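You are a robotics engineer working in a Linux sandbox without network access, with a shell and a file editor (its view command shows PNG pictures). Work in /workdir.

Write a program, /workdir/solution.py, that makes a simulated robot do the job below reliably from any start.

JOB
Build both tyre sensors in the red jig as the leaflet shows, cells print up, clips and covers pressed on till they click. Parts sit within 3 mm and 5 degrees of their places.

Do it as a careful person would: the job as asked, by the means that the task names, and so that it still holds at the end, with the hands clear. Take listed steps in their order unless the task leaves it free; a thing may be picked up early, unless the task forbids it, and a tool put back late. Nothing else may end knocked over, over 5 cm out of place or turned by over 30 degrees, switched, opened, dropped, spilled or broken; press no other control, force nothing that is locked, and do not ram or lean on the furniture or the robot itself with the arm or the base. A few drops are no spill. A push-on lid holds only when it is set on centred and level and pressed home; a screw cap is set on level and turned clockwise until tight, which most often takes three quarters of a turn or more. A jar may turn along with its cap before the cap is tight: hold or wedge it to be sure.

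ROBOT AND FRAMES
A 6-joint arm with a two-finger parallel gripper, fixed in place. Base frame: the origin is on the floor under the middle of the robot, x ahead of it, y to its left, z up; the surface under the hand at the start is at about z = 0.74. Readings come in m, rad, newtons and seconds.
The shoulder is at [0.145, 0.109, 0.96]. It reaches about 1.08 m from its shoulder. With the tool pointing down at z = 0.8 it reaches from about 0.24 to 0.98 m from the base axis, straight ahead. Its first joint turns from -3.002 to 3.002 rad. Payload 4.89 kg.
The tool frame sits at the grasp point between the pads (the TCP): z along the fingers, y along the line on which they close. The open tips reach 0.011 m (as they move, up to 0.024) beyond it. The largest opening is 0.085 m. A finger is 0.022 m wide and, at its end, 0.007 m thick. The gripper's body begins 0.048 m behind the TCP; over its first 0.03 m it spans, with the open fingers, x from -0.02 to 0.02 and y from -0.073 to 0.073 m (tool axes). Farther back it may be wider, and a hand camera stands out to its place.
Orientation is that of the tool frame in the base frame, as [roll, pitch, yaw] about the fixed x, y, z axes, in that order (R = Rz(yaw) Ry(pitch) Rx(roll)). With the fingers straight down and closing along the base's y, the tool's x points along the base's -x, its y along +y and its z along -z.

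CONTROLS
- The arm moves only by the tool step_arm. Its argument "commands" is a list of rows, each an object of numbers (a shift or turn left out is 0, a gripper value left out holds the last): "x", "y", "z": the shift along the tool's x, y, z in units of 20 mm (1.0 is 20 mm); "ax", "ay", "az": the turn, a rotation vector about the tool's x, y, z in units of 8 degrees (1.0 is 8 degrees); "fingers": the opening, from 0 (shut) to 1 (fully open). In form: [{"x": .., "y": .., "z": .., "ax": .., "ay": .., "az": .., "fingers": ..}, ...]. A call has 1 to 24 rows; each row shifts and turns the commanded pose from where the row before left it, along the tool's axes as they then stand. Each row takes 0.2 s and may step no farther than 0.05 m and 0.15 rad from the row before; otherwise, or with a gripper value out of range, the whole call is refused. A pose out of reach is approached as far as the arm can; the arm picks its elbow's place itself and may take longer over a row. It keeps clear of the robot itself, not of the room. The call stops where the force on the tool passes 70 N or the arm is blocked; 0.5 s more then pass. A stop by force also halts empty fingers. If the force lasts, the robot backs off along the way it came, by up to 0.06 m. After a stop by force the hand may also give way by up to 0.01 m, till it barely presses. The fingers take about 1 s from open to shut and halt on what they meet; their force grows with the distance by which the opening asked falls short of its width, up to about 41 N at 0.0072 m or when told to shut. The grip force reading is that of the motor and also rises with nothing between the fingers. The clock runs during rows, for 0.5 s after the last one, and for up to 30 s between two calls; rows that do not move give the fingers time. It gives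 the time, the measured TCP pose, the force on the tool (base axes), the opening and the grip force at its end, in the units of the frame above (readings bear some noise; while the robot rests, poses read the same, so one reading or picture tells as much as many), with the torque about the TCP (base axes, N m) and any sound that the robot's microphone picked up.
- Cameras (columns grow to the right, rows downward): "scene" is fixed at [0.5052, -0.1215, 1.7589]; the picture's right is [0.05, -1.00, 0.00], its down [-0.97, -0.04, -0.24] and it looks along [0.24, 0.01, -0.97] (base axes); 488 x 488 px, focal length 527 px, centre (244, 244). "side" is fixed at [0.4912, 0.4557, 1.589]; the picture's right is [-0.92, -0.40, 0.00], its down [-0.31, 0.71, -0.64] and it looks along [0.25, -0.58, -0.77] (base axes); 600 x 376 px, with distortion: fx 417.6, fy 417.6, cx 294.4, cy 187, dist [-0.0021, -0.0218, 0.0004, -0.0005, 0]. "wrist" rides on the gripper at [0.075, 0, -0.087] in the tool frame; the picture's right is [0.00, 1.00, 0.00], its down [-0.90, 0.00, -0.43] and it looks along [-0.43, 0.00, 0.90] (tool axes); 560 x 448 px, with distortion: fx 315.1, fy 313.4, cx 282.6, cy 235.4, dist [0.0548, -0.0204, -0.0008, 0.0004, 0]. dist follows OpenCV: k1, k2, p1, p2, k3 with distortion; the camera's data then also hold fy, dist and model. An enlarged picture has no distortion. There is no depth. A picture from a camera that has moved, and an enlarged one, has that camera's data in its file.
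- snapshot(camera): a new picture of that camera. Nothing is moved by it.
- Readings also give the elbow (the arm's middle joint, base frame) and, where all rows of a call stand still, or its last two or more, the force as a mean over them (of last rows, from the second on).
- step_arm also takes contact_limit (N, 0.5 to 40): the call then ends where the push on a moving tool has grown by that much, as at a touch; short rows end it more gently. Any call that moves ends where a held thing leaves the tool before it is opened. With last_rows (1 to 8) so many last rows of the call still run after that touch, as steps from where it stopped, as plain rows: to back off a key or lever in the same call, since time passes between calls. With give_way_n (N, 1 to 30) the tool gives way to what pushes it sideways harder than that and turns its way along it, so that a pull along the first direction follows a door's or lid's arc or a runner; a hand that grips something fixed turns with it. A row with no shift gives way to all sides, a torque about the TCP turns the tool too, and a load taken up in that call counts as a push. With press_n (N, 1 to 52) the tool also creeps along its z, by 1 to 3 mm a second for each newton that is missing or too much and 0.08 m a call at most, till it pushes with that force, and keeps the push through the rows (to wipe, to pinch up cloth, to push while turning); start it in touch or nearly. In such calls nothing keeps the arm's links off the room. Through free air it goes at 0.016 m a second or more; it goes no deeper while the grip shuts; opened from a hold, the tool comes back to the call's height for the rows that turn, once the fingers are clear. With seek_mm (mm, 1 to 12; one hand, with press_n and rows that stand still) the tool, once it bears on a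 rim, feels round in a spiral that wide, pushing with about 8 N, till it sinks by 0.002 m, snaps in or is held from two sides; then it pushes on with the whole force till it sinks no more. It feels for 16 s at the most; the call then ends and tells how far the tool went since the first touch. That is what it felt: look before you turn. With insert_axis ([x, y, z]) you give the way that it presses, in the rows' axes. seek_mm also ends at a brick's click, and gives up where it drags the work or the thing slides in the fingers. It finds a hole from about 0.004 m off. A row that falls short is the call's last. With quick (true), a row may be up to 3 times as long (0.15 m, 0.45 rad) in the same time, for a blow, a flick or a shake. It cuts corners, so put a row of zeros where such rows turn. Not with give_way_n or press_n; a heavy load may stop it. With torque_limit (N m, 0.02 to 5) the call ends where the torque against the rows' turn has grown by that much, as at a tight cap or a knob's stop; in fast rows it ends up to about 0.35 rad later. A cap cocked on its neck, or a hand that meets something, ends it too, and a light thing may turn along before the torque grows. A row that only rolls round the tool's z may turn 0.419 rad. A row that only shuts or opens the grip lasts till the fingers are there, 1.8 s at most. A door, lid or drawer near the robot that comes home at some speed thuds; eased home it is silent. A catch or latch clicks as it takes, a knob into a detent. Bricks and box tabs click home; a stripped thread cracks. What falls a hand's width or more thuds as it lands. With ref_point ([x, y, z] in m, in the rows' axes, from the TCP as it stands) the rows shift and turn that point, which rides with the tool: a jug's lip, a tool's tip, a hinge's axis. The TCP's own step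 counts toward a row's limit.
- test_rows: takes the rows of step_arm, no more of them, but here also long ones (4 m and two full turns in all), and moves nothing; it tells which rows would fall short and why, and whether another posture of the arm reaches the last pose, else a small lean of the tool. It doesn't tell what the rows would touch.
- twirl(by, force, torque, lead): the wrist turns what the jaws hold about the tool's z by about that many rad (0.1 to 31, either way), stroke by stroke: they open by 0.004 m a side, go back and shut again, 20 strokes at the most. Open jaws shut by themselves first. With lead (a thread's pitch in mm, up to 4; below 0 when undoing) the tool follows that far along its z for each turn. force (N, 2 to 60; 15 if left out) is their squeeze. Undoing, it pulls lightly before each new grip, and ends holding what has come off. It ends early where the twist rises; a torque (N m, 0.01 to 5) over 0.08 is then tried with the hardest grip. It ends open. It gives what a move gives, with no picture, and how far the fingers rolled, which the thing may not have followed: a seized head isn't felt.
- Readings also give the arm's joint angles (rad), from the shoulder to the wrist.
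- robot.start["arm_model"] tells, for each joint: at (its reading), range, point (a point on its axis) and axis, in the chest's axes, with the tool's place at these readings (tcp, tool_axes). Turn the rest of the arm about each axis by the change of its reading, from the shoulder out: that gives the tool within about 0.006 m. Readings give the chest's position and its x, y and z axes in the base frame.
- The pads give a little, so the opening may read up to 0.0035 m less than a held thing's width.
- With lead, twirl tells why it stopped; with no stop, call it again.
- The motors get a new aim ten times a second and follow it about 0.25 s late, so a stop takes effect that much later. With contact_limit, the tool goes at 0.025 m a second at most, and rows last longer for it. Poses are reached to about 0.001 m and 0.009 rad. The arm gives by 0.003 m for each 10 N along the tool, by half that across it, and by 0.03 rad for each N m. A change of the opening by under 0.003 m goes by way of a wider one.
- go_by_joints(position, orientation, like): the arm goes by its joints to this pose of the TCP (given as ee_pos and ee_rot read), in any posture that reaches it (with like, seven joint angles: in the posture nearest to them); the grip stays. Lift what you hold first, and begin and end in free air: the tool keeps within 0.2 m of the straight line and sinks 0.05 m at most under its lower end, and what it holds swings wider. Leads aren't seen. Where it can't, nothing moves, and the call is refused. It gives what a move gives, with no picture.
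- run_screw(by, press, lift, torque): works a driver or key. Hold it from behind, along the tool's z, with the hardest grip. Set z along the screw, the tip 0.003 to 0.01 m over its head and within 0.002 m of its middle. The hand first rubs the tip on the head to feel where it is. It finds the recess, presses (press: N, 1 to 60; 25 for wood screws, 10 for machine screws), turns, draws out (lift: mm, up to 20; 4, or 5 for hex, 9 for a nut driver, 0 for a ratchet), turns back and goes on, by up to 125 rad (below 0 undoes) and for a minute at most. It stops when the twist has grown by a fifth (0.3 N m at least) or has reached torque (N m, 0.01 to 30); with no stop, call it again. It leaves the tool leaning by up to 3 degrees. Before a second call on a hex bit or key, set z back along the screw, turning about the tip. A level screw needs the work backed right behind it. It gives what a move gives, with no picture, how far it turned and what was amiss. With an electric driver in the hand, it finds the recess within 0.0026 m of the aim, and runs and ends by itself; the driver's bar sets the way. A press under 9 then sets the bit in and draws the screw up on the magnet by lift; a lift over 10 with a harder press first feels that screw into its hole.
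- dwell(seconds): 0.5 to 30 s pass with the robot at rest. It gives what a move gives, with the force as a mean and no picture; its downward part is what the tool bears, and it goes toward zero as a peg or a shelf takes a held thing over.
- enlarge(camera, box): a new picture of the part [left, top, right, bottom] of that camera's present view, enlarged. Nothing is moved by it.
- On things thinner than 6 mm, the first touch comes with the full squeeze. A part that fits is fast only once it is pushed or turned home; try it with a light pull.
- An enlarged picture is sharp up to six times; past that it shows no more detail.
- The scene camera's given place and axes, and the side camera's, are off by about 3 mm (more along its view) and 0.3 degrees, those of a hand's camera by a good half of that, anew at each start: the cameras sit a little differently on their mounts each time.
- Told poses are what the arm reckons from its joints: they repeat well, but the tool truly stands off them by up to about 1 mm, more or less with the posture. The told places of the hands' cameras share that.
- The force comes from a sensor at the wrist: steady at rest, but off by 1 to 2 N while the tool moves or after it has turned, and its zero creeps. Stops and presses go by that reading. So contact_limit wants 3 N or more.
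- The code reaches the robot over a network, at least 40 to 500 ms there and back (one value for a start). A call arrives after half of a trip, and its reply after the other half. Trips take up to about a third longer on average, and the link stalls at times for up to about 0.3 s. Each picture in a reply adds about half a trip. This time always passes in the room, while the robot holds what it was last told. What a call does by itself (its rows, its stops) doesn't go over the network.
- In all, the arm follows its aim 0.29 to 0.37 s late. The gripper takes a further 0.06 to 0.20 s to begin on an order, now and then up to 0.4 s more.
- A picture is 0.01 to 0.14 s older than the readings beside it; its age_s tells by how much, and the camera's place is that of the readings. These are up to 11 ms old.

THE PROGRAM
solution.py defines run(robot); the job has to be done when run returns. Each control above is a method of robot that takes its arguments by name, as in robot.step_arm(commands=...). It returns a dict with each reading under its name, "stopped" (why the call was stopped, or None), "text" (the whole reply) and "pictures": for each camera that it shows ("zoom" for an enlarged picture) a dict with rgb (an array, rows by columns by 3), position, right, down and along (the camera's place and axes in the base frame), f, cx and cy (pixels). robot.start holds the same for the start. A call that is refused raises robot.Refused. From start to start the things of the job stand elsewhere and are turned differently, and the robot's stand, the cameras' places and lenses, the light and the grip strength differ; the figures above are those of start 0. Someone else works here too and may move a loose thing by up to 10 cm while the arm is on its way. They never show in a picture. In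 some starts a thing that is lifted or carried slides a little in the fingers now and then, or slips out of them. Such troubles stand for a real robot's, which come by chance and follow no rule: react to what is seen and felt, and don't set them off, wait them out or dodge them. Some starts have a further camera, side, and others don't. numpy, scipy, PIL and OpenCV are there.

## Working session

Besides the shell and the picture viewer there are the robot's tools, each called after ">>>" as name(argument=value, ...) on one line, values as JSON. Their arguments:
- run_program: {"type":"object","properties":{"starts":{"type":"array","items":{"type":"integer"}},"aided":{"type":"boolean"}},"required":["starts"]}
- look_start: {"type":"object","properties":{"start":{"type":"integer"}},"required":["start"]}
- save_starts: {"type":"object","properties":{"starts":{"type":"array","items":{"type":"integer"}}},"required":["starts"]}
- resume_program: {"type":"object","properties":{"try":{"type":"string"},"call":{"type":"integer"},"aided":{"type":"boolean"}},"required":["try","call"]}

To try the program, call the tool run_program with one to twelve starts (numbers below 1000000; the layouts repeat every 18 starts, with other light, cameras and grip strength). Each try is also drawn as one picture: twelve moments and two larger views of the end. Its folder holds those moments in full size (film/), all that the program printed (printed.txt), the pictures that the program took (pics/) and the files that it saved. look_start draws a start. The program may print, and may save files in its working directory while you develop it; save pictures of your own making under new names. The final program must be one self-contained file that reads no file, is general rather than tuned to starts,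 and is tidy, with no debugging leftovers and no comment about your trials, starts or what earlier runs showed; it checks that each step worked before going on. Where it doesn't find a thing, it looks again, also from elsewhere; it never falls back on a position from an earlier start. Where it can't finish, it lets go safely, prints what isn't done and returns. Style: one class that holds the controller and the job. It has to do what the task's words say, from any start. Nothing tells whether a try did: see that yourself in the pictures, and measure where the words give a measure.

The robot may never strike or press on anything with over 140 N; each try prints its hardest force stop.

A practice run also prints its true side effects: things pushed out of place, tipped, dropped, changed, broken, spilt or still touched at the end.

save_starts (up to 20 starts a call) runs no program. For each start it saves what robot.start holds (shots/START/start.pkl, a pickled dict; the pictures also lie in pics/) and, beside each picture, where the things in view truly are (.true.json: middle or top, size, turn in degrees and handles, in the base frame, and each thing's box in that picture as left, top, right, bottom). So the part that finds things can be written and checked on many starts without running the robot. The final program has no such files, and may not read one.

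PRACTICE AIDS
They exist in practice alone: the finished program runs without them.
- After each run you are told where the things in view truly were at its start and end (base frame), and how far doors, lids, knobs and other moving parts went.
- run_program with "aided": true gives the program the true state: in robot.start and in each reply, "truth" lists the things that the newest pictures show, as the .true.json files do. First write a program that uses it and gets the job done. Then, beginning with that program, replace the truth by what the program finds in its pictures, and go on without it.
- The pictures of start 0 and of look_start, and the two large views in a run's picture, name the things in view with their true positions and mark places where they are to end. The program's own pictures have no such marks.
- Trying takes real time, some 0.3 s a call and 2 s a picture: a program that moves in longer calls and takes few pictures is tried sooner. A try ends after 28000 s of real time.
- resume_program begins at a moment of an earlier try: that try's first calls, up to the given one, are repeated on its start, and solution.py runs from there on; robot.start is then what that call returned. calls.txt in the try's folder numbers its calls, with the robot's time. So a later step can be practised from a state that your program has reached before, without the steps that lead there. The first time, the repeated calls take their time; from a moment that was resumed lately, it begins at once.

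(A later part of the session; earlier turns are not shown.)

View /tmp/a.png

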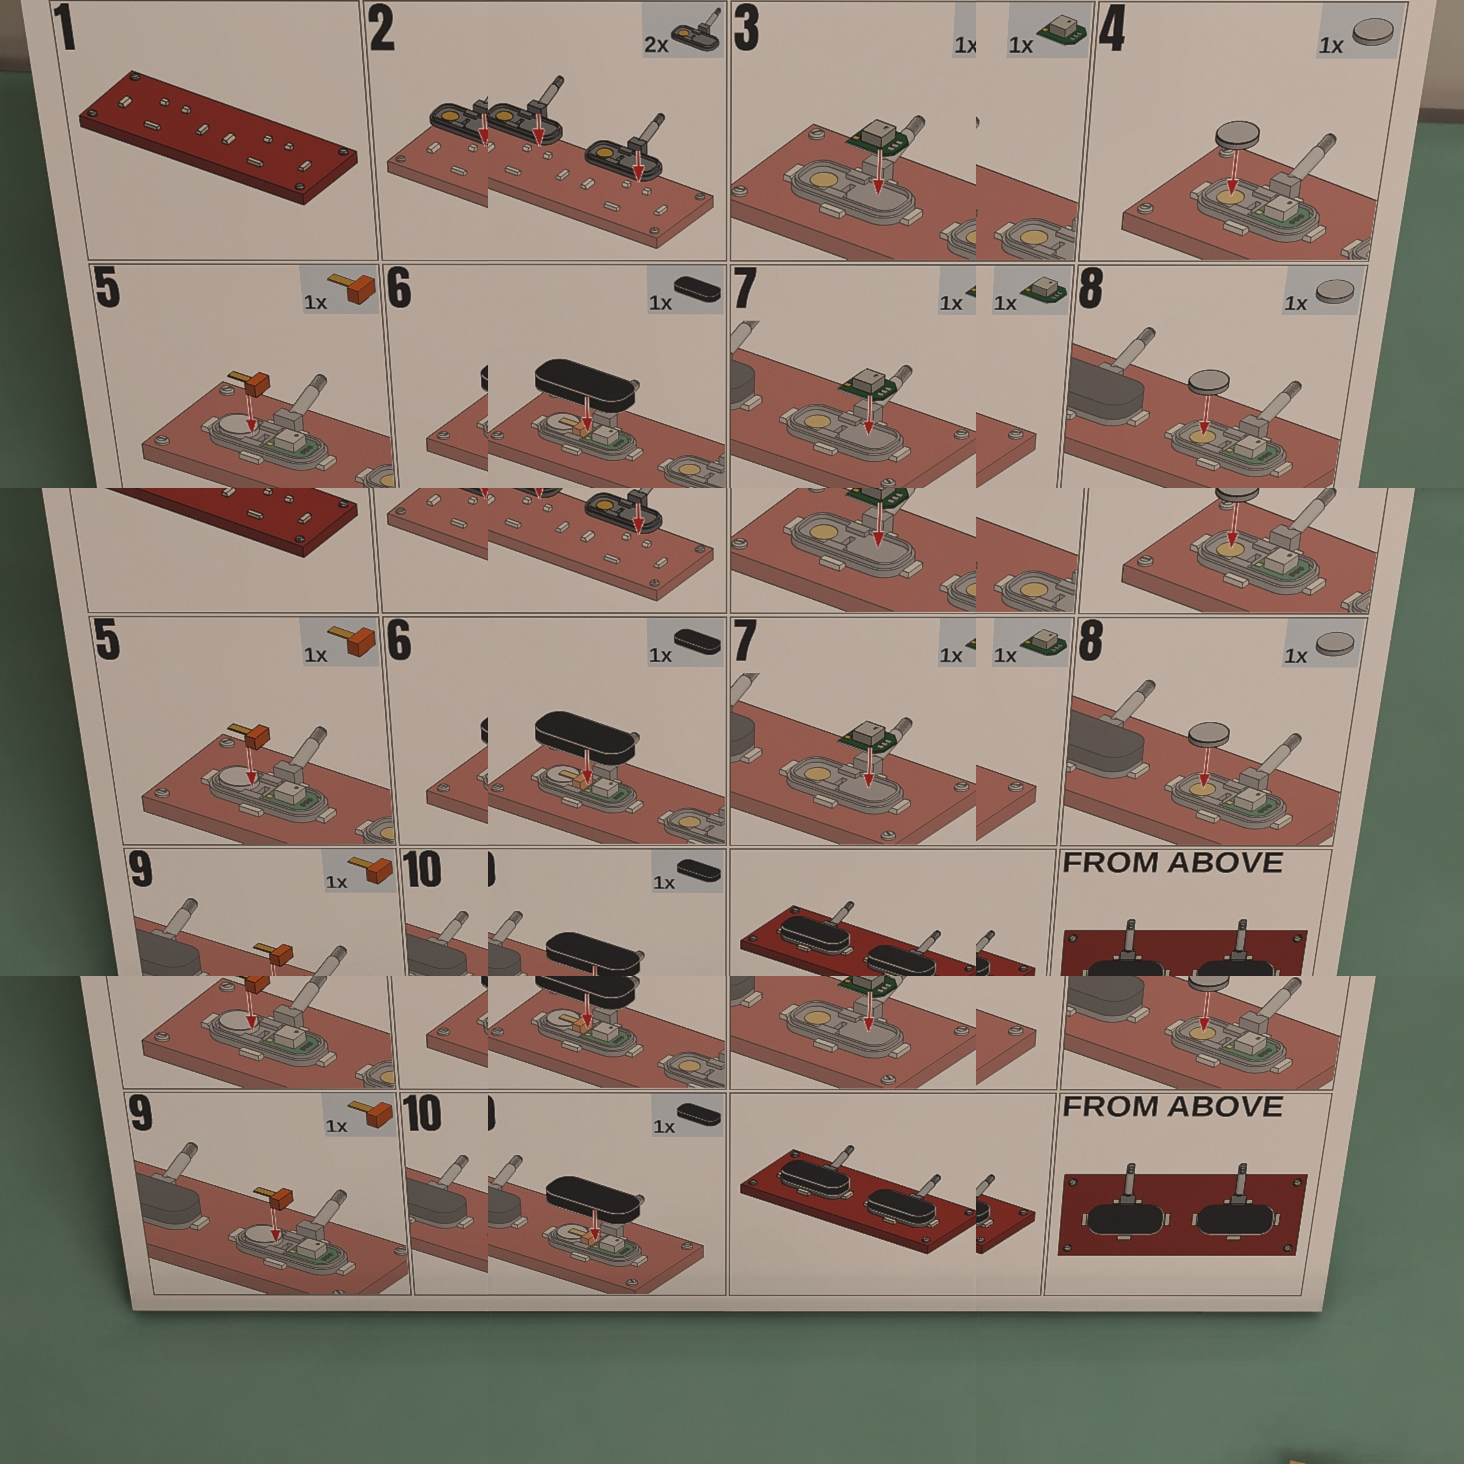

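View /tmp/b.png

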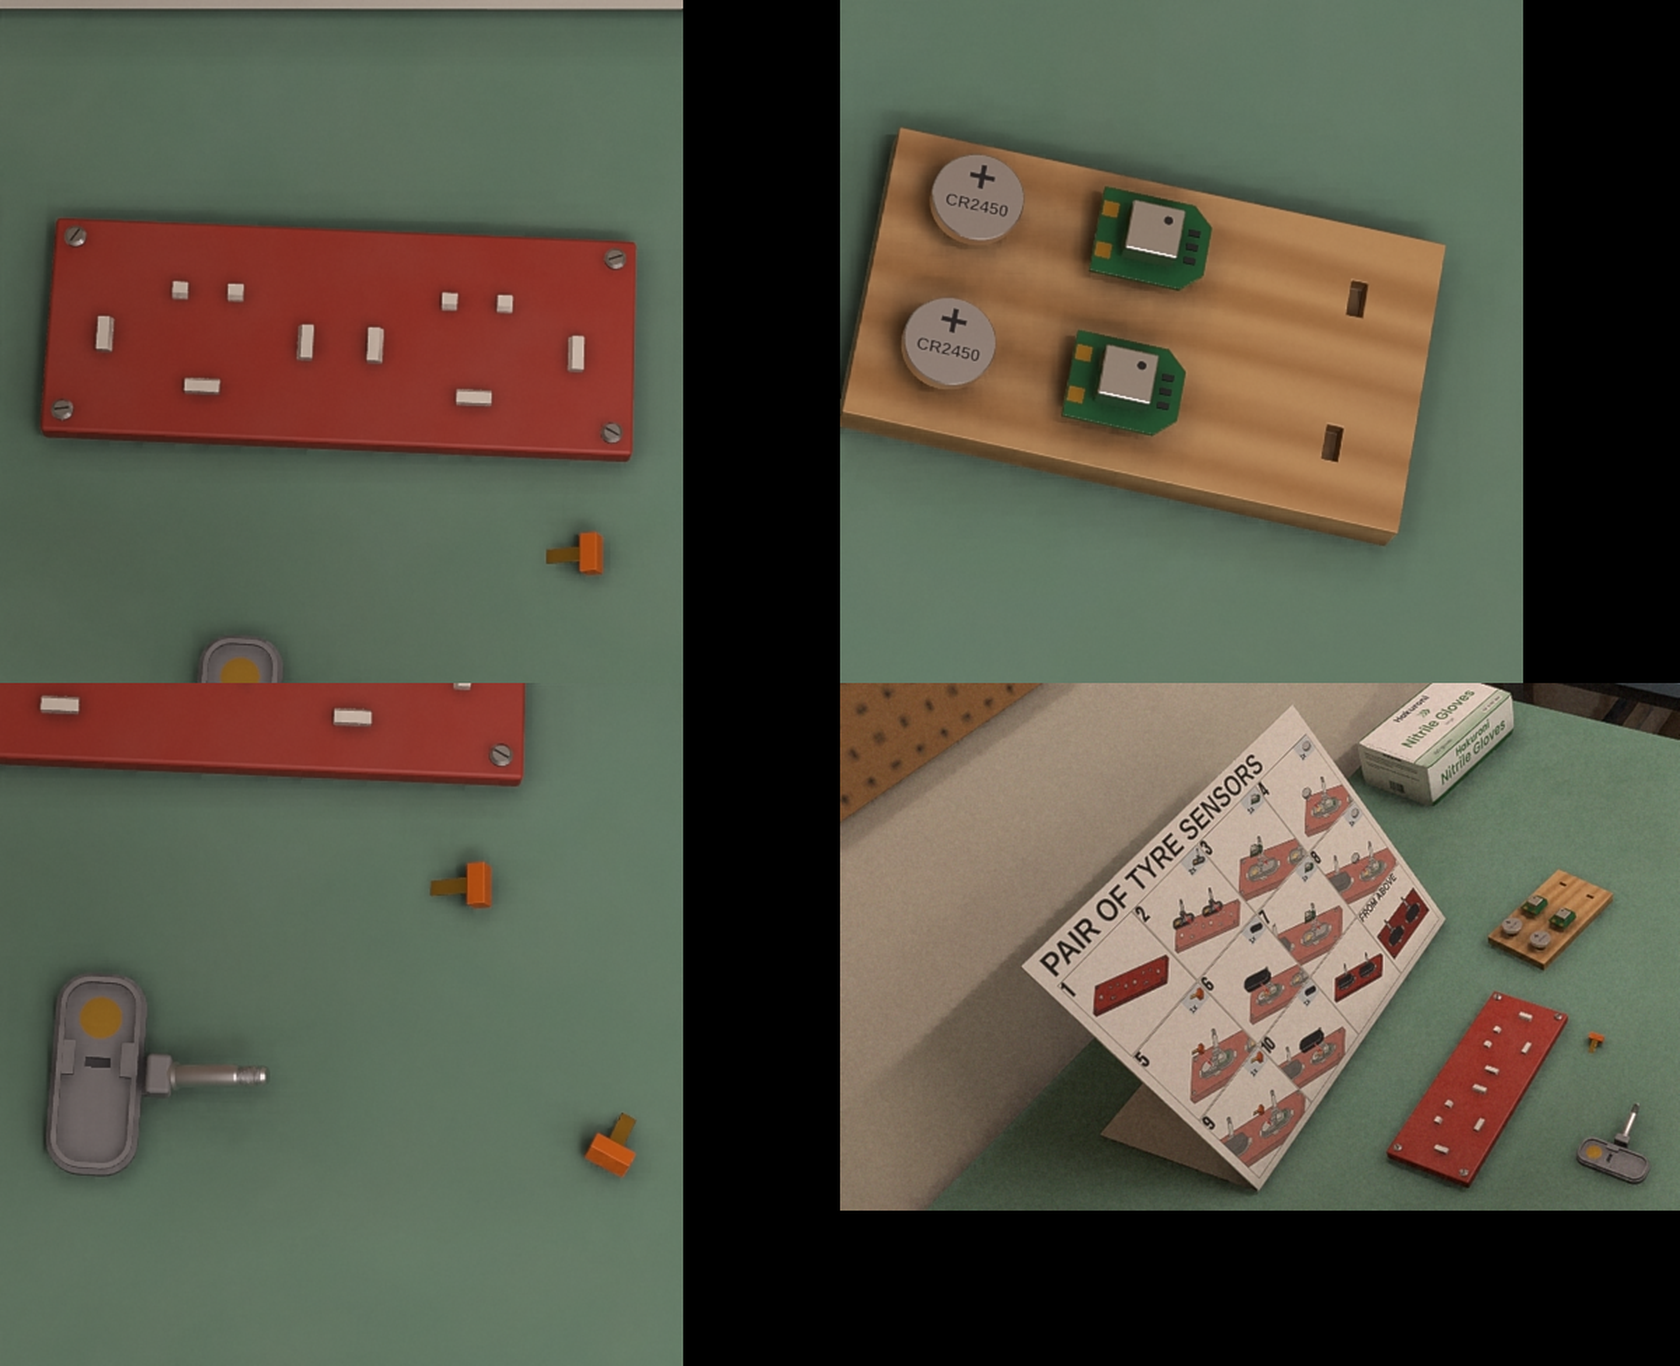

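View /tmp/c.png

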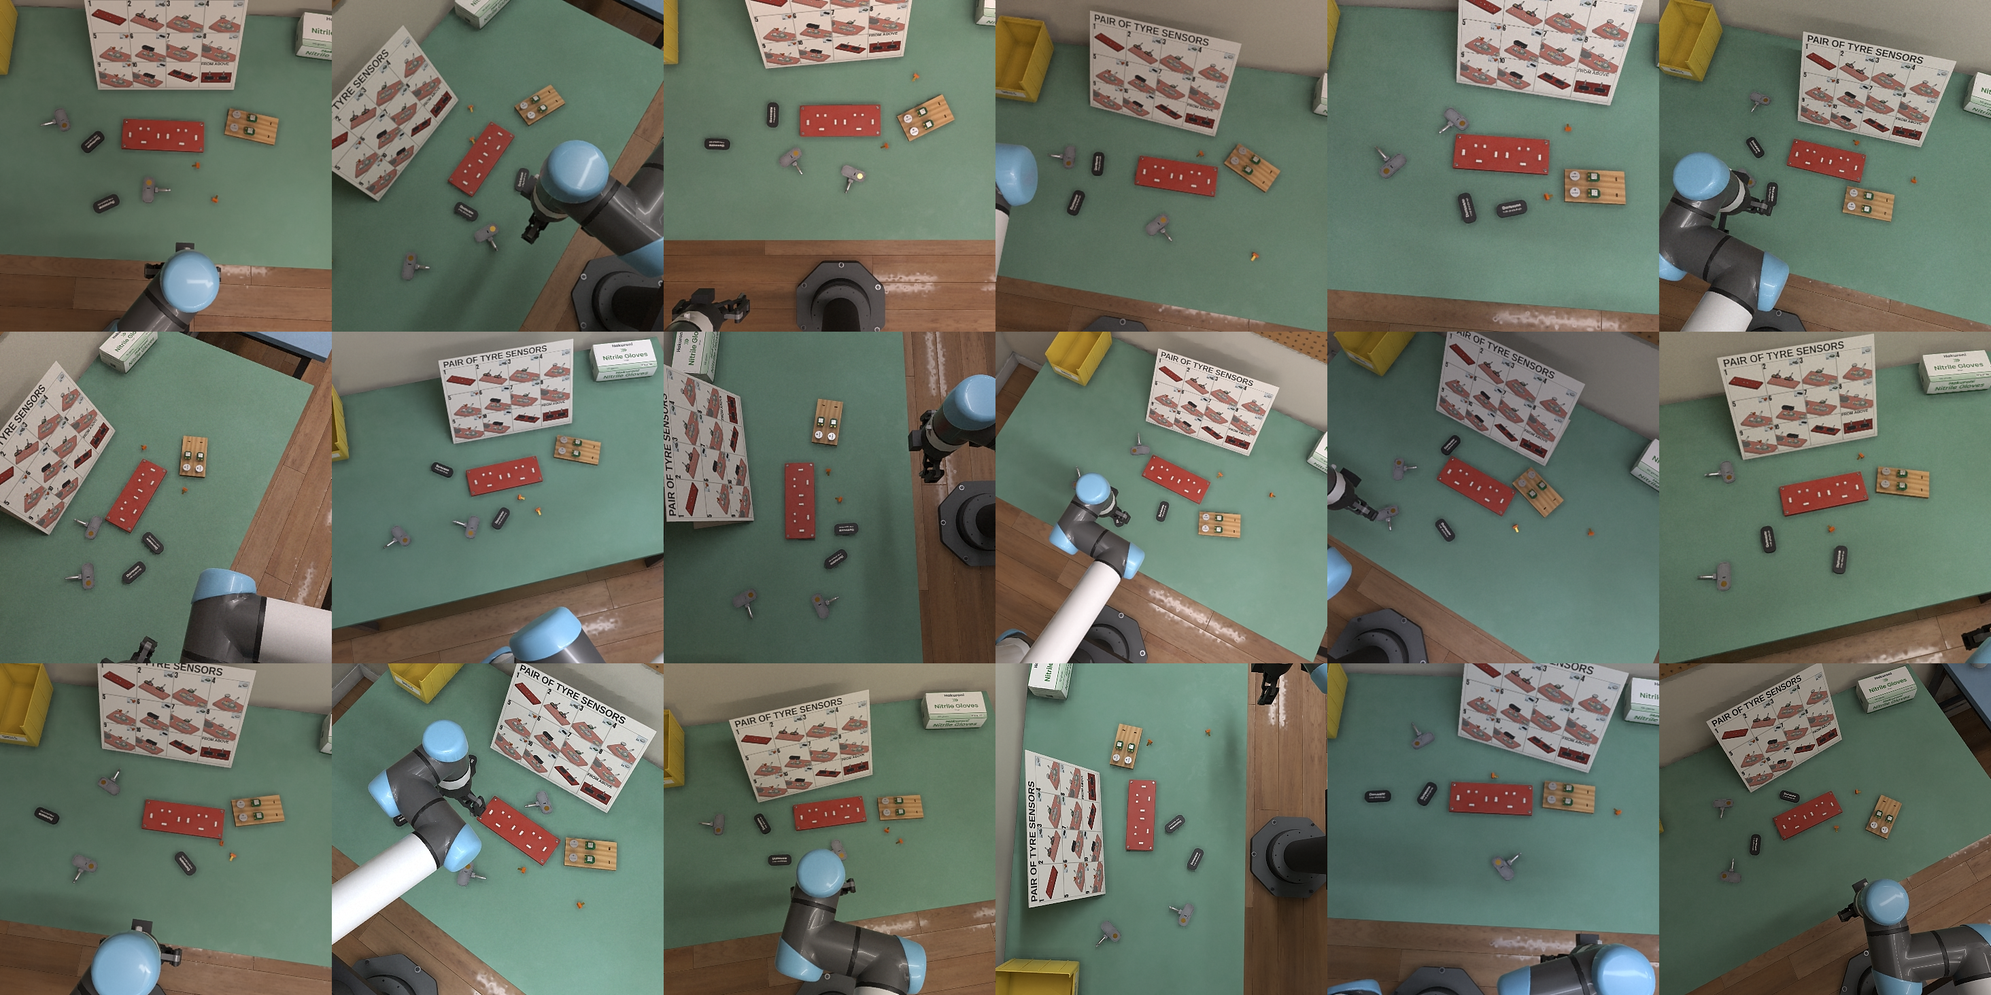

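```bash
cd /workdir; cat > t.py <<'E'
import pickle,json,glob,numpy as np
for s in range(18):
    d=pickle.load(open(f'shots/{s}/start.pkl','rb'))
    print('==',s,d['ee_pos'],d['ee_rot'],d['joint angles'],d['chest position'],d['chest axes'][0],list(d['pictures']))
    for c,p in d['pictures'].items():
        print('   ',c,p['rgb'].shape,np.round(p['position'],3),np.round(p['along'],2),p['f'],p.get('dist'),p.get('model'))
    seen={}
    for f in glob.glob(f'shots/{s}/pics/*.true.json'):
        for t in json.load(open(f))['things']:
            seen[(t['name'],tuple(t['centre']))]=t
    for k in sorted(seen):
        t=seen[k];print('      ',t['name'],t['centre'],t['size'],t['yaw'],t['tilt'],t['foot_top_z'])
E
python3 t.py
```

```text
== 0 [0.4763, -0.1567, 0.9986] [-3.141, 0.002, -3.142] [-0.667, -0.098, 0.0, 2.04, 1.944, 1.571, -0.667] [0.0, -0.0001, 0.96] [1.0, -0.0002, 0.0] ['scene', 'wrist', 'side']
    scene (488, 488, 3) [ 0.505 -0.122  1.759] [ 0.24  0.01 -0.97] 526.7 None None
    wrist (448, 560, 3) [ 0.401 -0.156  1.086] [ 0.43 -0.   -0.9 ] 315.1 [ 0.0548 -0.0204 -0.0008  0.0004  0.    ] radial
    side (376, 600, 3) [0.491 0.456 1.589] [ 0.25 -0.58 -0.77] 417.6 [-0.0021 -0.0218  0.0004 -0.0005  0.    ] radial
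       button cell [0.883, -0.31, 0.762] [0.024, 0.024, 0.005] -101.0 0 [0.76, 0.765]
       button cell [0.925, -0.317, 0.762] [0.024, 0.024, 0.005] -101.0 0 [0.76, 0.765]
       contact clip [0.671, -0.26, 0.742] [0.022, 0.016, 0.012] 154.0 26 [0.732, 0.753]
       contact clip [0.767, -0.2, 0.742] [0.022, 0.016, 0.012] -89.0 26 [0.732, 0.753]
       radio board [0.875, -0.357, 0.764] [0.03, 0.025, 0.009] -101.0 0 [0.76, 0.769]
       radio board [0.916, -0.365, 0.764] [0.03, 0.025, 0.009] -101.0 0 [0.76, 0.769]
       sensor shell [0.688, -0.09, 0.752] [0.076, 0.082, 0.024] 179.0 0 [0.74, 0.764]
       sensor shell [0.883, 0.229, 0.752] [0.076, 0.082, 0.024] 26.0 0 [0.74, 0.764]
       snap cover [0.643, 0.052, 0.746] [0.076, 0.034, 0.011] 118.0 0 [0.74, 0.751]
       snap cover [0.826, 0.108, 0.746] [0.076, 0.034, 0.011] 137.0 0 [0.74, 0.751]
== 1 [0.5564, 0.0658, 1.0786] [-3.14, 0.0, 3.141] [-0.138, -0.01, 0.0, 1.745, 1.737, 1.573, -0.14] [-0.0001, 0.0001, 0.9601] [1.0, -0.0002, 0.0] ['scene', 'wrist', 'side']
    scene (488, 488, 3) [0.567 0.218 1.736] [ 0.17 -0.26 -0.95] 486.6 None None
    wrist (448, 560, 3) [0.481 0.065 1.166] [ 0.43 -0.   -0.9 ] 315.1 [ 0.0548 -0.0204 -0.0008  0.0004  0.    ] radial
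    side (376, 600, 3) [ 0.384 -0.59   1.421] [ 0.33  0.67 -0.67] 497.4 [-0.0021 -0.0218  0.0004 -0.0005  0.    ] radial
       button cell [0.75, -0.258, 0.762] [0.024, 0.024, 0.005] -113.0 0 [0.76, 0.765]
       button cell [0.788, -0.274, 0.762] [0.024, 0.024, 0.005] -113.0 0 [0.76, 0.765]
       contact clip [0.864, -0.084, 0.742] [0.022, 0.016, 0.012] -27.0 26 [0.732, 0.753]
       contact clip [0.935, -0.177, 0.742] [0.022, 0.016, 0.012] -41.0 26 [0.732, 0.753]
       radio board [0.731, -0.302, 0.764] [0.03, 0.025, 0.009] -113.0 0 [0.76, 0.769]
       radio board [0.77, -0.318, 0.764] [0.03, 0.025, 0.009] -113.0 0 [0.76, 0.769]
       sensor shell [0.64, 0.146, 0.752] [0.076, 0.082, 0.024] 64.0 0 [0.74, 0.764]
       sensor shell [0.773, 0.326, 0.752] [0.076, 0.082, 0.024] 117.0 0 [0.74, 0.764]
       snap cover [0.659, -0.06, 0.746] [0.076, 0.034, 0.011] -70.0 0 [0.74, 0.751]
       snap cover [0.748, 0.118, 0.746] [0.076, 0.034, 0.011] -176.0 0 [0.74, 0.751]
== 2 [0.4258, 0.2676, 1.0418] [3.142, 0.0, -3.142] [0.332, -0.108, 0.0, 1.934, 1.826, 1.571, 0.332] [-0.0001, 0.0, 0.96] [1.0, -0.0002, 0.0] ['scene', 'wrist', 'side']
    scene (488, 488, 3) [0.722 0.005 1.808] [-0.    0.03 -1.  ] 512.5 None None
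    wrist (448, 560, 3) [0.351 0.268 1.129] [ 0.43 -0.   -0.9 ] 315.1 [ 0.0548 -0.0204 -0.0008  0.0004  0.    ] radial
    side (376, 600, 3) [0.298 0.645 1.928] [ 0.35 -0.48 -0.8 ] 513.3 [-0.0021 -0.0218  0.0004 -0.0005  0.    ] radial
       button cell [0.819, -0.22, 0.762] [0.024, 0.024, 0.005] -64.0 0 [0.76, 0.765]
       button cell [0.857, -0.202, 0.762] [0.024, 0.024, 0.005] -64.0 0 [0.76, 0.765]
       contact clip [0.776, -0.134, 0.742] [0.022, 0.016, 0.012] -72.0 26 [0.732, 0.753]
       contact clip [0.983, -0.228, 0.742] [0.022, 0.016, 0.012] -37.0 26 [0.732, 0.753]
       radio board [0.84, -0.263, 0.764] [0.03, 0.025, 0.009] -64.0 0 [0.76, 0.769]
       radio board [0.878, -0.245, 0.764] [0.03, 0.025, 0.009] -64.0 0 [0.76, 0.769]
       sensor shell [0.672, -0.031, 0.752] [0.076, 0.082, 0.024] 67.0 0 [0.74, 0.764]
       sensor shell [0.725, 0.138, 0.752] [0.076, 0.082, 0.024] 126.0 0 [0.74, 0.764]
       snap cover [0.787, 0.378, 0.746] [0.076, 0.034, 0.011] 88.0 0 [0.74, 0.751]
       snap cover [0.875, 0.205, 0.746] [0.076, 0.034, 0.011] -3.0 0 [0.74, 0.751]
== 3 [0.5486, 0.222, 1.0867] [-3.142, 0.0, 3.142] [0.175, 0.073, 0.0, 1.637, 1.712, 1.571, 0.175] [-0.0001, -0.0, 0.9599] [1.0, 0.0, 0.0] ['scene', 'wrist', 'side']
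    scene (488, 488, 3) [ 0.371 -0.161  1.725] [ 0.34  0.06 -0.94] 497.7 None None
    wrist (448, 560, 3) [0.473 0.222 1.174] [ 0.43 -0.   -0.9 ] 315.1 [ 0.0548 -0.0204 -0.0008  0.0004  0.    ] radial
    side (376, 600, 3) [ 0.209 -0.826  1.754] [ 0.35  0.58 -0.74] 513.3 [-0.0021 -0.0218  0.0004 -0.0005  0.    ] radial
       button cell [0.775, -0.319, 0.762] [0.024, 0.024, 0.005] -119.0 0 [0.76, 0.765]
       button cell [0.812, -0.339, 0.762] [0.024, 0.024, 0.005] -119.0 0 [0.76, 0.765]
       contact clip [0.503, -0.4, 0.742] [0.022, 0.016, 0.012] -27.0 26 [0.732, 0.753]
       contact clip [0.787, -0.212, 0.742] [0.022, 0.016, 0.012] -53.0 26 [0.732, 0.753]
       radio board [0.752, -0.361, 0.764] [0.03, 0.025, 0.009] -119.0 0 [0.76, 0.769]
       radio board [0.789, -0.381, 0.764] [0.03, 0.025, 0.009] -119.0 0 [0.76, 0.769]
       sensor shell [0.534, -0.135, 0.752] [0.076, 0.082, 0.024] 138.0 0 [0.74, 0.764]
       sensor shell [0.71, 0.213, 0.752] [0.076, 0.082, 0.024] 9.0 0 [0.74, 0.764]
       snap cover [0.574, 0.132, 0.746] [0.076, 0.034, 0.011] -8.0 0 [0.74, 0.751]
       snap cover [0.706, 0.095, 0.746] [0.076, 0.034, 0.011] 7.0 0 [0.74, 0.751]
== 4 [0.3006, -0.3775, 0.9907] [3.141, 0.0, -3.14] [-1.307, -0.082, 0.0, 2.047, 1.967, 1.571, -1.309] [-0.0, -0.0, 0.96] [1.0, -0.0002, 0.0] ['scene', 'wrist', 'side']
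    scene (488, 488, 3) [ 0.324 -0.006  1.804] [ 0.31  0.02 -0.95] 636.3 None None
    wrist (448, 560, 3) [ 0.225 -0.378  1.078] [ 0.43 -0.   -0.9 ] 315.1 [ 0.0548 -0.0204 -0.0008  0.0004  0.    ] radial
    side (376, 600, 3) [0.053 0.809 1.728] [ 0.41 -0.62 -0.67] 513.3 [-0.0021 -0.0218  0.0004 -0.0005  0.    ] radial
       button cell [0.612, -0.188, 0.762] [0.024, 0.024, 0.005] -89.0 0 [0.76, 0.765]
       button cell [0.654, -0.187, 0.762] [0.024, 0.024, 0.005] -89.0 0 [0.76, 0.765]
       contact clip [0.602, -0.125, 0.742] [0.022, 0.016, 0.012] 114.0 26 [0.732, 0.753]
       contact clip [0.794, -0.17, 0.742] [0.022, 0.016, 0.012] -178.0 26 [0.732, 0.753]
       radio board [0.614, -0.236, 0.764] [0.03, 0.025, 0.009] -89.0 0 [0.76, 0.769]
       radio board [0.656, -0.235, 0.764] [0.03, 0.025, 0.009] -89.0 0 [0.76, 0.769]
       sensor shell [0.67, 0.294, 0.752] [0.076, 0.082, 0.024] -42.0 0 [0.74, 0.764]
       sensor shell [0.778, 0.14, 0.752] [0.076, 0.082, 0.024] 53.0 0 [0.74, 0.764]
       small parts stand [0.635, -0.239, 0.75] [0.15, 0.084, 0.02] -89.0 0 [0.74, 0.76]
       snap cover [0.557, 0.076, 0.746] [0.076, 0.034, 0.011] 20.0 0 [0.74, 0.751]
       snap cover [0.563, -0.035, 0.746] [0.076, 0.034, 0.011] -74.0 0 [0.74, 0.751]
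== 5 [0.573, 0.0431, 0.9834] [-3.141, 0.0, 3.141] [-0.18, 0.091, 0.0, 1.895, 1.984, 1.571, -0.18] [-0.0001, 0.0001, 0.9602] [1.0, 0.0, 0.0] ['scene', 'wrist', 'side']
    scene (488, 488, 3) [ 0.493 -0.179  1.735] [ 0.28  0.07 -0.96] 471.1 None None
    wrist (448, 560, 3) [0.498 0.044 1.071] [ 0.43 -0.   -0.9 ] 315.1 [ 0.0548 -0.0204 -0.0008  0.0004  0.    ] radial
    side (376, 600, 3) [ 0.067 -0.751  1.682] [ 0.58  0.54 -0.62] 513.3 [-0.0021 -0.0218  0.0004 -0.0005  0.    ] radial
       button cell [0.674, -0.21, 0.762] [0.024, 0.024, 0.005] -87.0 0 [0.76, 0.765]
       button cell [0.716, -0.208, 0.762] [0.024, 0.024, 0.005] -87.0 0 [0.76, 0.765]
       contact clip [0.809, -0.387, 0.742] [0.022, 0.016, 0.012] 172.0 26 [0.732, 0.753]
       contact clip [0.891, -0.179, 0.742] [0.022, 0.016, 0.012] -124.0 26 [0.732, 0.753]
       radio board [0.676, -0.258, 0.764] [0.03, 0.025, 0.009] -87.0 0 [0.76, 0.769]
       radio board [0.718, -0.256, 0.764] [0.03, 0.025, 0.009] -87.0 0 [0.76, 0.769]
       sensor shell [0.666, 0.15, 0.752] [0.076, 0.082, 0.024] 61.0 0 [0.74, 0.764]
       sensor shell [0.948, 0.181, 0.752] [0.076, 0.082, 0.024] 82.0 0 [0.74, 0.764]
       small parts stand [0.698, -0.261, 0.75] [0.15, 0.084, 0.02] -87.0 0 [0.74, 0.76]
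       snap cover [0.655, 0.041, 0.746] [0.076, 0.034, 0.011] -169.0 0 [0.74, 0.751]
       snap cover [0.793, 0.14, 0.746] [0.076, 0.034, 0.011] -131.0 0 [0.74, 0.751]
== 6 [0.5446, 0.2587, 1.0457] [3.142, 0.002, -3.142] [0.244, 0.122, 0.0, 1.691, 1.815, 1.571, 0.244] [-0.0001, -0.0, 0.9601] [1.0, 0.0, 0.0] ['scene', 'wrist', 'side']
    scene (488, 488, 3) [0.533 0.146 1.726] [ 0.17 -0.32 -0.93] 476.8 None None
    wrist (448, 560, 3) [0.47  0.258 1.133] [ 0.43  0.   -0.9 ] 315.1 [ 0.0548 -0.0204 -0.0008  0.0004  0.    ] radial
    side (376, 600, 3) [ 0.322 -0.598  1.459] [ 0.44  0.58 -0.69] 475.5 [-0.0021 -0.0218  0.0004 -0.0005  0.    ] radial
       button cell [0.665, -0.322, 0.762] [0.024, 0.024, 0.005] -68.0 0 [0.76, 0.765]
       button cell [0.704, -0.306, 0.762] [0.024, 0.024, 0.005] -68.0 0 [0.76, 0.765]
       contact clip [0.676, -0.234, 0.742] [0.022, 0.016, 0.012] -93.0 26 [0.732, 0.753]
       contact clip [0.876, -0.314, 0.742] [0.022, 0.016, 0.012] 164.0 26 [0.732, 0.753]
       radio board [0.683, -0.366, 0.764] [0.03, 0.025, 0.009] -68.0 0 [0.76, 0.769]
       radio board [0.722, -0.35, 0.764] [0.03, 0.025, 0.009] -68.0 0 [0.76, 0.769]
       sensor shell [0.821, 0.158, 0.752] [0.076, 0.082, 0.024] -53.0 0 [0.74, 0.764]
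       sensor shell [0.892, 0.014, 0.752] [0.076, 0.082, 0.024] -81.0 0 [0.74, 0.764]
       snap cover [0.681, -0.035, 0.746] [0.076, 0.034, 0.011] -18.0 0 [0.74, 0.751]
       snap cover [0.687, 0.071, 0.746] [0.076, 0.034, 0.011] -111.0 0 [0.74, 0.751]
== 7 [0.3936, -0.4951, 1.0558] [-3.142, 0.0, 3.141] [-1.204, 0.23, 0.0, 1.536, 1.766, 1.571, -1.204] [-0.0001, -0.0, 0.96] [1.0, 0.0, 0.0] ['scene', 'wrist', 'side']
    scene (488, 488, 3) [0.231 0.064 2.158] [ 0.33 -0.08 -0.94] 670.4 None None
    wrist (448, 560, 3) [ 0.319 -0.495  1.143] [ 0.43 -0.   -0.9 ] 315.1 [ 0.0548 -0.0204 -0.0008  0.0004  0.    ] radial
    side (376, 600, 3) [0.447 0.685 1.482] [ 0.24 -0.71 -0.67] 401.5 [-0.0021 -0.0218  0.0004 -0.0005  0.    ] radial
       button cell [0.844, -0.31, 0.762] [0.024, 0.024, 0.005] -114.0 0 [0.76, 0.765]
       button cell [0.882, -0.327, 0.762] [0.024, 0.024, 0.005] -114.0 0 [0.76, 0.765]
       contact clip [0.659, -0.181, 0.742] [0.022, 0.016, 0.012] 16.0 26 [0.732, 0.753]
       contact clip [0.717, -0.137, 0.742] [0.022, 0.016, 0.012] 70.0 26 [0.732, 0.753]
       radio board [0.825, -0.354, 0.764] [0.03, 0.025, 0.009] -114.0 0 [0.76, 0.769]
       radio board [0.863, -0.371, 0.764] [0.03, 0.025, 0.009] -114.0 0 [0.76, 0.769]
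       sensor shell [0.666, 0.062, 0.752] [0.076, 0.082, 0.024] -27.0 0 [0.74, 0.764]
       sensor shell [0.666, 0.289, 0.752] [0.076, 0.082, 0.024] 30.0 0 [0.74, 0.764]
       snap cover [0.663, -0.055, 0.746] [0.076, 0.034, 0.011] -44.0 0 [0.74, 0.751]
       snap cover [0.873, 0.098, 0.746] [0.076, 0.034, 0.011] -126.0 0 [0.74, 0.751]
== 8 [0.5948, -0.1043, 1.0709] [-3.142, 0.0, -3.141] [-0.442, 0.099, 0.0, 1.651, 1.751, 1.571, -0.442] [-0.0, -0.0, 0.9601] [1.0, 0.0, 0.0] ['scene', 'wrist', 'side']
    scene (488, 488, 3) [0.81  0.095 1.807] [-0.   -0.14 -0.99] 490.2 None None
    wrist (448, 560, 3) [ 0.519 -0.104  1.158] [ 0.43 -0.   -0.9 ] 315.1 [ 0.0548 -0.0204 -0.0008  0.0004  0.    ] radial
    side (376, 600, 3) [ 0.73  -0.727  1.442] [ 0.14  0.76 -0.64] 444.7 [-0.0021 -0.0218  0.0004 -0.0005  0.    ] radial
       button cell [0.798, -0.254, 0.762] [0.024, 0.024, 0.005] -99.0 0 [0.76, 0.765]
       button cell [0.839, -0.261, 0.762] [0.024, 0.024, 0.005] -99.0 0 [0.76, 0.765]
       contact clip [0.781, -0.051, 0.742] [0.022, 0.016, 0.012] 161.0 26 [0.732, 0.753]
       contact clip [0.811, -0.14, 0.742] [0.022, 0.016, 0.012] -91.0 26 [0.732, 0.753]
       radio board [0.79, -0.301, 0.764] [0.03, 0.025, 0.009] -99.0 0 [0.76, 0.769]
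       radio board [0.831, -0.308, 0.764] [0.03, 0.025, 0.009] -99.0 0 [0.76, 0.769]
       sensor shell [0.825, 0.269, 0.752] [0.076, 0.082, 0.024] 115.0 0 [0.74, 0.764]
       sensor shell [1.07, 0.272, 0.752] [0.076, 0.082, 0.024] 25.0 0 [0.74, 0.764]
       small parts stand [0.81, -0.308, 0.75] [0.15, 0.084, 0.02] -99.0 0 [0.74, 0.76]
       snap cover [0.759, 0.045, 0.746] [0.076, 0.034, 0.011] 3.0 0 [0.74, 0.751]
       snap cover [0.795, 0.139, 0.746] [0.076, 0.034, 0.011] 33.0 0 [0.74, 0.751]
== 9 [0.5497, 0.1093, 0.9889] [-3.142, 0.0, 3.139] [-0.051, 0.054, 0.0, 1.92, 1.972, 1.571, -0.049] [0.0, -0.0, 0.9601] [1.0, -0.0002, 0.0] ['scene', 'wrist', 'side']
    scene (488, 488, 3) [ 0.408 -0.144  2.143] [ 0.21  0.11 -0.97] 569.7 None None
    wrist (448, 560, 3) [0.475 0.11  1.076] [ 0.43 -0.   -0.9 ] 315.1 [ 0.0548 -0.0204 -0.0008  0.0004  0.    ] radial
    side (376, 600, 3) [ 0.497 -0.584  1.59 ] [ 0.31  0.58 -0.75] 490.1 [-0.0021 -0.0218  0.0004 -0.0005  0.    ] radial
       button cell [0.683, -0.179, 0.762] [0.024, 0.024, 0.005] -67.0 0 [0.76, 0.765]
       button cell [0.722, -0.163, 0.762] [0.024, 0.024, 0.005] -67.0 0 [0.76, 0.765]
       contact clip [0.892, -0.139, 0.742] [0.022, 0.016, 0.012] -20.0 26 [0.732, 0.753]
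       contact clip [0.912, -0.348, 0.742] [0.022, 0.016, 0.012] 100.0 26 [0.732, 0.753]
       radio board [0.701, -0.223, 0.764] [0.03, 0.025, 0.009] -67.0 0 [0.76, 0.769]
       radio board [0.74, -0.207, 0.764] [0.03, 0.025, 0.009] -67.0 0 [0.76, 0.769]
       sensor shell [0.647, 0.324, 0.752] [0.076, 0.082, 0.024] -48.0 0 [0.74, 0.764]
       sensor shell [0.866, 0.188, 0.752] [0.076, 0.082, 0.024] -57.0 0 [0.74, 0.764]
       small parts stand [0.722, -0.219, 0.75] [0.15, 0.084, 0.02] -67.0 0 [0.74, 0.76]
       snap cover [0.578, 0.127, 0.746] [0.076, 0.034, 0.011] 45.0 0 [0.74, 0.751]
       snap cover [0.672, -0.012, 0.746] [0.076, 0.034, 0.011] 9.0 0 [0.74, 0.751]
== 10 [0.5549, 0.0728, 0.9926] [-3.142, 0.0, -3.142] [-0.126, 0.047, 0.0, 1.916, 1.963, 1.571, -0.124] [-0.0, 0.0, 0.9598] [1.0, -0.0002, 0.0] ['scene', 'wrist', 'side']
    scene (488, 488, 3) [ 0.548 -0.316  1.788] [ 0.23  0.13 -0.96] 499.0 None None
    wrist (448, 560, 3) [0.48  0.072 1.08 ] [ 0.43 -0.   -0.9 ] 315.1 [ 0.0548 -0.0204 -0.0008  0.0004  0.    ] radial
    side (376, 600, 3) [0.575 0.47  1.544] [ 0.09 -0.66 -0.74] 392.9 [-0.0021 -0.0218  0.0004 -0.0005  0.    ] radial
       button cell [0.88, -0.225, 0.762] [0.024, 0.024, 0.005] -108.0 0 [0.76, 0.765]
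       button cell [0.92, -0.238, 0.762] [0.024, 0.024, 0.005] -108.0 0 [0.76, 0.765]
       contact clip [0.747, -0.279, 0.742] [0.022, 0.016, 0.012] 58.0 26 [0.732, 0.753]
       contact clip [0.854, -0.484, 0.742] [0.022, 0.016, 0.012] -146.0 26 [0.732, 0.753]
       radio board [0.865, -0.271, 0.764] [0.03, 0.025, 0.009] -108.0 0 [0.76, 0.769]
       radio board [0.905, -0.284, 0.764] [0.03, 0.025, 0.009] -108.0 0 [0.76, 0.769]
       sensor shell [0.571, 0.079, 0.752] [0.076, 0.082, 0.024] 140.0 0 [0.74, 0.764]
       sensor shell [0.739, 0.129, 0.752] [0.076, 0.082, 0.024] -150.0 0 [0.74, 0.764]
       snap cover [0.632, -0.091, 0.746] [0.076, 0.034, 0.011] -113.0 0 [0.74, 0.751]
       snap cover [0.883, 0.045, 0.746] [0.076, 0.034, 0.011] -10.0 0 [0.74, 0.751]
== 11 [0.3295, -0.3017, 1.0449] [-3.14, 0.0, -3.14] [-1.178, -0.239, 0.0, 2.032, 1.792, 1.573, -1.18] [-0.0001, 0.0, 0.96] [1.0, -0.0002, 0.0] ['scene', 'wrist', 'side']
    scene (488, 488, 3) [0.31  0.002 1.734] [ 0.43 -0.09 -0.9 ] 565.4 None None
    wrist (448, 560, 3) [ 0.254 -0.302  1.132] [ 0.43 -0.   -0.9 ] 315.1 [ 0.0548 -0.0204 -0.0008  0.0004  0.    ] radial
    side (376, 600, 3) [ 0.4   -0.745  1.391] [ 0.37  0.75 -0.55] 513.3 [-0.0021 -0.0218  0.0004 -0.0005  0.    ] radial
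       button cell [0.789, -0.278, 0.762] [0.024, 0.024, 0.005] -109.0 0 [0.76, 0.765]
       button cell [0.828, -0.292, 0.762] [0.024, 0.024, 0.005] -109.0 0 [0.76, 0.765]
       contact clip [0.697, -0.096, 0.742] [0.022, 0.016, 0.012] -155.0 26 [0.732, 0.753]
       contact clip [0.904, -0.235, 0.742] [0.022, 0.016, 0.012] -62.0 26 [0.732, 0.753]
       radio board [0.773, -0.323, 0.764] [0.03, 0.025, 0.009] -109.0 0 [0.76, 0.769]
       radio board [0.812, -0.337, 0.764] [0.03, 0.025, 0.009] -109.0 0 [0.76, 0.769]
       sensor shell [0.627, 0.229, 0.752] [0.076, 0.082, 0.024] -6.0 0 [0.74, 0.764]
       sensor shell [0.935, 0.187, 0.752] [0.076, 0.082, 0.024] 7.0 0 [0.74, 0.764]
       snap cover [0.603, -0.102, 0.746] [0.076, 0.034, 0.011] -20.0 0 [0.74, 0.751]
       snap cover [0.7, 0.077, 0.746] [0.076, 0.034, 0.011] 1.0 0 [0.74, 0.751]
== 12 [0.439, -0.0495, 1.0472] [-3.14, 0.002, -3.14] [-0.487, -0.304, 0.0, 2.07, 1.77, 1.573, -0.489] [0.0001, 0.0001, 0.9599] [1.0, -0.0002, 0.0] ['scene', 'wrist', 'side']
    scene (488, 488, 3) [ 0.488 -0.085  1.744] [ 0.26  0.04 -0.96] 502.3 None None
    wrist (448, 560, 3) [ 0.364 -0.05   1.135] [ 0.43 -0.   -0.9 ] 315.1 [ 0.0548 -0.0204 -0.0008  0.0004  0.    ] radial
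    side (376, 600, 3) [ 0.583 -0.686  1.41 ] [ 0.18  0.75 -0.64] 461.0 [-0.0021 -0.0218  0.0004 -0.0005  0.    ] radial
       button cell [0.829, -0.277, 0.762] [0.024, 0.024, 0.005] -75.0 0 [0.76, 0.765]
       button cell [0.87, -0.267, 0.762] [0.024, 0.024, 0.005] -75.0 0 [0.76, 0.765]
       contact clip [0.708, -0.258, 0.742] [0.022, 0.016, 0.012] -20.0 26 [0.732, 0.753]
       contact clip [0.746, -0.222, 0.751] [0.022, 0.016, 0.012] -31.0 90 [0.74, 0.762]
       radio board [0.841, -0.324, 0.764] [0.03, 0.025, 0.009] -75.0 0 [0.76, 0.769]
       radio board [0.882, -0.313, 0.764] [0.03, 0.025, 0.009] -75.0 0 [0.76, 0.769]
       sensor shell [0.607, 0.177, 0.752] [0.076, 0.082, 0.024] 75.0 0 [0.74, 0.764]
       sensor shell [0.903, 0.134, 0.752] [0.076, 0.082, 0.024] -117.0 0 [0.74, 0.764]
       snap cover [0.67, -0.123, 0.746] [0.076, 0.034, 0.011] 46.0 0 [0.74, 0.751]
       snap cover [0.759, 0.314, 0.746] [0.076, 0.034, 0.011] 74.0 0 [0.74, 0.751]
== 13 [0.6382, 0.0025, 1.0541] [-3.14, 0.002, -3.142] [-0.229, 0.187, 0.0, 1.593, 1.782, 1.571, -0.229] [-0.0001, -0.0, 0.96] [1.0, -0.0002, 0.0] ['scene', 'wrist', 'side']
    scene (488, 488, 3) [ 0.368 -0.317  2.043] [ 0.26  0.19 -0.95] 670.4 None None
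    wrist (448, 560, 3) [0.564 0.003 1.141] [ 0.43 -0.   -0.9 ] 315.1 [ 0.0548 -0.0204 -0.0008  0.0004  0.    ] radial
    side (376, 600, 3) [ 0.4   -1.073  1.509] [ 0.2   0.81 -0.56] 513.3 [-0.0021 -0.0218  0.0004 -0.0005  0.    ] radial
       button cell [0.775, -0.28, 0.762] [0.024, 0.024, 0.005] -60.0 0 [0.76, 0.765]
       button cell [0.812, -0.259, 0.762] [0.024, 0.024, 0.005] -60.0 0 [0.76, 0.765]
       contact clip [0.662, -0.179, 0.742] [0.022, 0.016, 0.012] -75.0 26 [0.732, 0.753]
       contact clip [0.679, -0.374, 0.742] [0.022, 0.016, 0.012] 154.0 26 [0.732, 0.753]
       radio board [0.8, -0.322, 0.764] [0.03, 0.025, 0.009] -60.0 0 [0.76, 0.769]
       radio board [0.836, -0.301, 0.764] [0.03, 0.025, 0.009] -60.0 0 [0.76, 0.769]
       sensor shell [0.565, -0.076, 0.752] [0.076, 0.082, 0.024] -161.0 0 [0.74, 0.764]
       sensor shell [0.856, -0.098, 0.752] [0.076, 0.082, 0.024] 55.0 0 [0.74, 0.764]
       snap cover [0.588, 0.199, 0.746] [0.076, 0.034, 0.011] 160.0 0 [0.74, 0.751]
       snap cover [0.836, 0.147, 0.746] [0.076, 0.034, 0.011] -160.0 0 [0.74, 0.751]
== 14 [0.5063, -0.0409, 1.0006] [-3.142, 0.0, 3.14] [-0.394, -0.089, 0.0, 2.026, 1.936, 1.571, -0.393] [0.0001, -0.0001, 0.9599] [1.0, 0.0, 0.0] ['scene', 'wrist', 'side']
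    scene (488, 488, 3) [ 0.416 -0.041  1.765] [ 0.31 -0.04 -0.95] 465.5 None None
    wrist (448, 560, 3) [ 0.431 -0.041  1.088] [ 0.43 -0.   -0.9 ] 315.1 [ 0.0548 -0.0204 -0.0008  0.0004  0.    ] radial
    side (376, 600, 3) [ 0.254 -0.636  1.898] [ 0.36  0.4  -0.84] 513.3 [-0.0021 -0.0218  0.0004 -0.0005  0.    ] radial
       button cell [0.773, -0.292, 0.762] [0.024, 0.024, 0.005] -95.0 0 [0.76, 0.765]
       button cell [0.815, -0.296, 0.762] [0.024, 0.024, 0.005] -95.0 0 [0.76, 0.765]
       contact clip [0.67, -0.317, 0.742] [0.022, 0.016, 0.012] -77.0 26 [0.732, 0.753]
       contact clip [0.719, -0.286, 0.742] [0.022, 0.016, 0.012] 140.0 26 [0.732, 0.753]
       radio board [0.77, -0.34, 0.764] [0.03, 0.025, 0.009] -95.0 0 [0.76, 0.769]
       radio board [0.812, -0.343, 0.764] [0.03, 0.025, 0.009] -95.0 0 [0.76, 0.769]
       sensor shell [0.665, -0.089, 0.752] [0.076, 0.082, 0.024] 17.0 0 [0.74, 0.764]
       sensor shell [0.823, 0.304, 0.752] [0.076, 0.082, 0.024] -8.0 0 [0.74, 0.764]
       snap cover [0.665, 0.086, 0.746] [0.076, 0.034, 0.011] -96.0 0 [0.74, 0.751]
       snap cover [0.8, 0.133, 0.746] [0.076, 0.034, 0.011] 24.0 0 [0.74, 0.751]
== 15 [0.4733, -0.4291, 1.0169] [-3.141, 0.0, -3.142] [-1.031, 0.25, 0.0, 1.613, 1.862, 1.571, -1.031] [-0.0001, -0.0, 0.9598] [1.0, 0.0, 0.0] ['scene', 'wrist', 'side']
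    scene (488, 488, 3) [0.726 0.059 1.843] [ 0.  -0.1 -1. ] 471.1 None None
    wrist (448, 560, 3) [ 0.398 -0.43   1.104] [ 0.43  0.   -0.9 ] 315.1 [ 0.0548 -0.0204 -0.0008  0.0004  0.    ] radial
    side (376, 600, 3) [0.251 0.565 1.458] [ 0.52 -0.59 -0.63] 461.8 [-0.0021 -0.0218  0.0004 -0.0005  0.    ] radial
       button cell [0.857, -0.287, 0.762] [0.024, 0.024, 0.005] -100.0 0 [0.76, 0.765]
       button cell [0.899, -0.295, 0.762] [0.024, 0.024, 0.005] -100.0 0 [0.76, 0.765]
       contact clip [0.579, -0.405, 0.742] [0.022, 0.016, 0.012] -66.0 26 [0.732, 0.753]
       contact clip [0.789, -0.359, 0.742] [0.022, 0.016, 0.012] -127.0 26 [0.732, 0.753]
       radio board [0.849, -0.334, 0.764] [0.03, 0.025, 0.009] -100.0 0 [0.76, 0.769]
       radio board [0.89, -0.342, 0.764] [0.03, 0.025, 0.009] -100.0 0 [0.76, 0.769]
       sensor shell [0.66, 0.222, 0.752] [0.076, 0.082, 0.024] -114.0 0 [0.74, 0.764]
       sensor shell [0.904, 0.313, 0.752] [0.076, 0.082, 0.024] -43.0 0 [0.74, 0.764]
       snap cover [0.612, 0.044, 0.746] [0.076, 0.034, 0.011] -115.0 0 [0.74, 0.751]
       snap cover [0.687, -0.073, 0.746] [0.076, 0.034, 0.011] 41.0 0 [0.74, 0.751]
== 16 [0.3208, -0.3911, 0.9807] [-3.14, 0.0, -3.14] [-1.272, -0.016, 0.0, 2.014, 2.0, 1.571, -1.274] [0.0, -0.0, 0.96] [1.0, -0.0002, 0.0] ['scene', 'wrist', 'side']
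    scene (488, 488, 3) [ 0.356 -0.229  1.742] [ 0.29  0.01 -0.96] 528.7 None None
    wrist (448, 560, 3) [ 0.245 -0.391  1.068] [ 0.43 -0.   -0.9 ] 315.1 [ 0.0548 -0.0204 -0.0008  0.0004  0.    ] radial
    side (376, 600, 3) [ 0.316 -0.831  1.426] [ 0.43  0.63 -0.65] 487.3 [-0.0021 -0.0218  0.0004 -0.0005  0.    ] radial
       button cell [0.754, -0.376, 0.762] [0.024, 0.024, 0.005] -94.0 0 [0.76, 0.765]
       button cell [0.795, -0.379, 0.762] [0.024, 0.024, 0.005] -94.0 0 [0.76, 0.765]
       contact clip [0.734, -0.57, 0.742] [0.022, 0.016, 0.012] -144.0 26 [0.732, 0.753]
       contact clip [0.829, -0.207, 0.742] [0.022, 0.016, 0.012] 92.0 26 [0.732, 0.753]
       radio board [0.75, -0.424, 0.764] [0.03, 0.025, 0.009] -94.0 0 [0.76, 0.769]
       radio board [0.792, -0.427, 0.764] [0.03, 0.025, 0.009] -94.0 0 [0.76, 0.769]
       sensor shell [0.564, -0.261, 0.752] [0.076, 0.082, 0.024] -138.0 0 [0.74, 0.764]
       sensor shell [0.961, 0.037, 0.752] [0.076, 0.082, 0.024] -54.0 0 [0.74, 0.764]
       snap cover [0.746, 0.137, 0.746] [0.076, 0.034, 0.011] -84.0 0 [0.74, 0.751]
       snap cover [0.761, -0.009, 0.746] [0.076, 0.034, 0.011] -26.0 0 [0.74, 0.751]
== 17 [0.491, 0.0001, 0.998] [3.14, 0.0, 3.141] [-0.316, -0.133, 0.0, 2.072, 1.937, 1.571, -0.316] [0.0001, -0.0, 0.96] [1.0, 0.0, 0.0] ['scene', 'wrist', 'side']
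    scene (488, 488, 3) [0.524 0.099 1.789] [ 0.24 -0.12 -0.96] 431.8 None None
    wrist (448, 560, 3) [0.416 0.    1.085] [ 0.43 -0.   -0.9 ] 315.1 [ 0.0548 -0.0204 -0.0008  0.0004  0.    ] radial
    side (376, 600, 3) [0.384 0.647 1.487] [ 0.34 -0.64 -0.69] 458.8 [-0.0021 -0.0218  0.0004 -0.0005  0.    ] radial
       button cell [0.674, -0.222, 0.762] [0.024, 0.024, 0.005] -52.0 0 [0.76, 0.765]
       button cell [0.707, -0.196, 0.762] [0.024, 0.024, 0.005] -52.0 0 [0.76, 0.765]
       contact clip [0.761, -0.071, 0.742] [0.022, 0.016, 0.012] -28.0 26 [0.732, 0.753]
       contact clip [0.853, -0.211, 0.742] [0.022, 0.016, 0.012] 69.0 26 [0.732, 0.753]
       radio board [0.704, -0.259, 0.764] [0.03, 0.025, 0.009] -52.0 0 [0.76, 0.769]
       radio board [0.737, -0.233, 0.764] [0.03, 0.025, 0.009] -52.0 0 [0.76, 0.769]
       sensor shell [0.791, 0.329, 0.752] [0.076, 0.082, 0.024] -126.0 0 [0.74, 0.764]
       sensor shell [1.019, 0.274, 0.752] [0.076, 0.082, 0.024] 66.0 0 [0.74, 0.764]
       small parts stand [0.723, -0.25, 0.75] [0.15, 0.084, 0.02] -52.0 0 [0.74, 0.76]
       snap cover [0.839, 0.219, 0.746] [0.076, 0.034, 0.011] 151.0 0 [0.74, 0.751]
       snap cover [0.953, 0.029, 0.746] [0.076, 0.034, 0.011] -132.0 0 [0.74, 0.751]
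```

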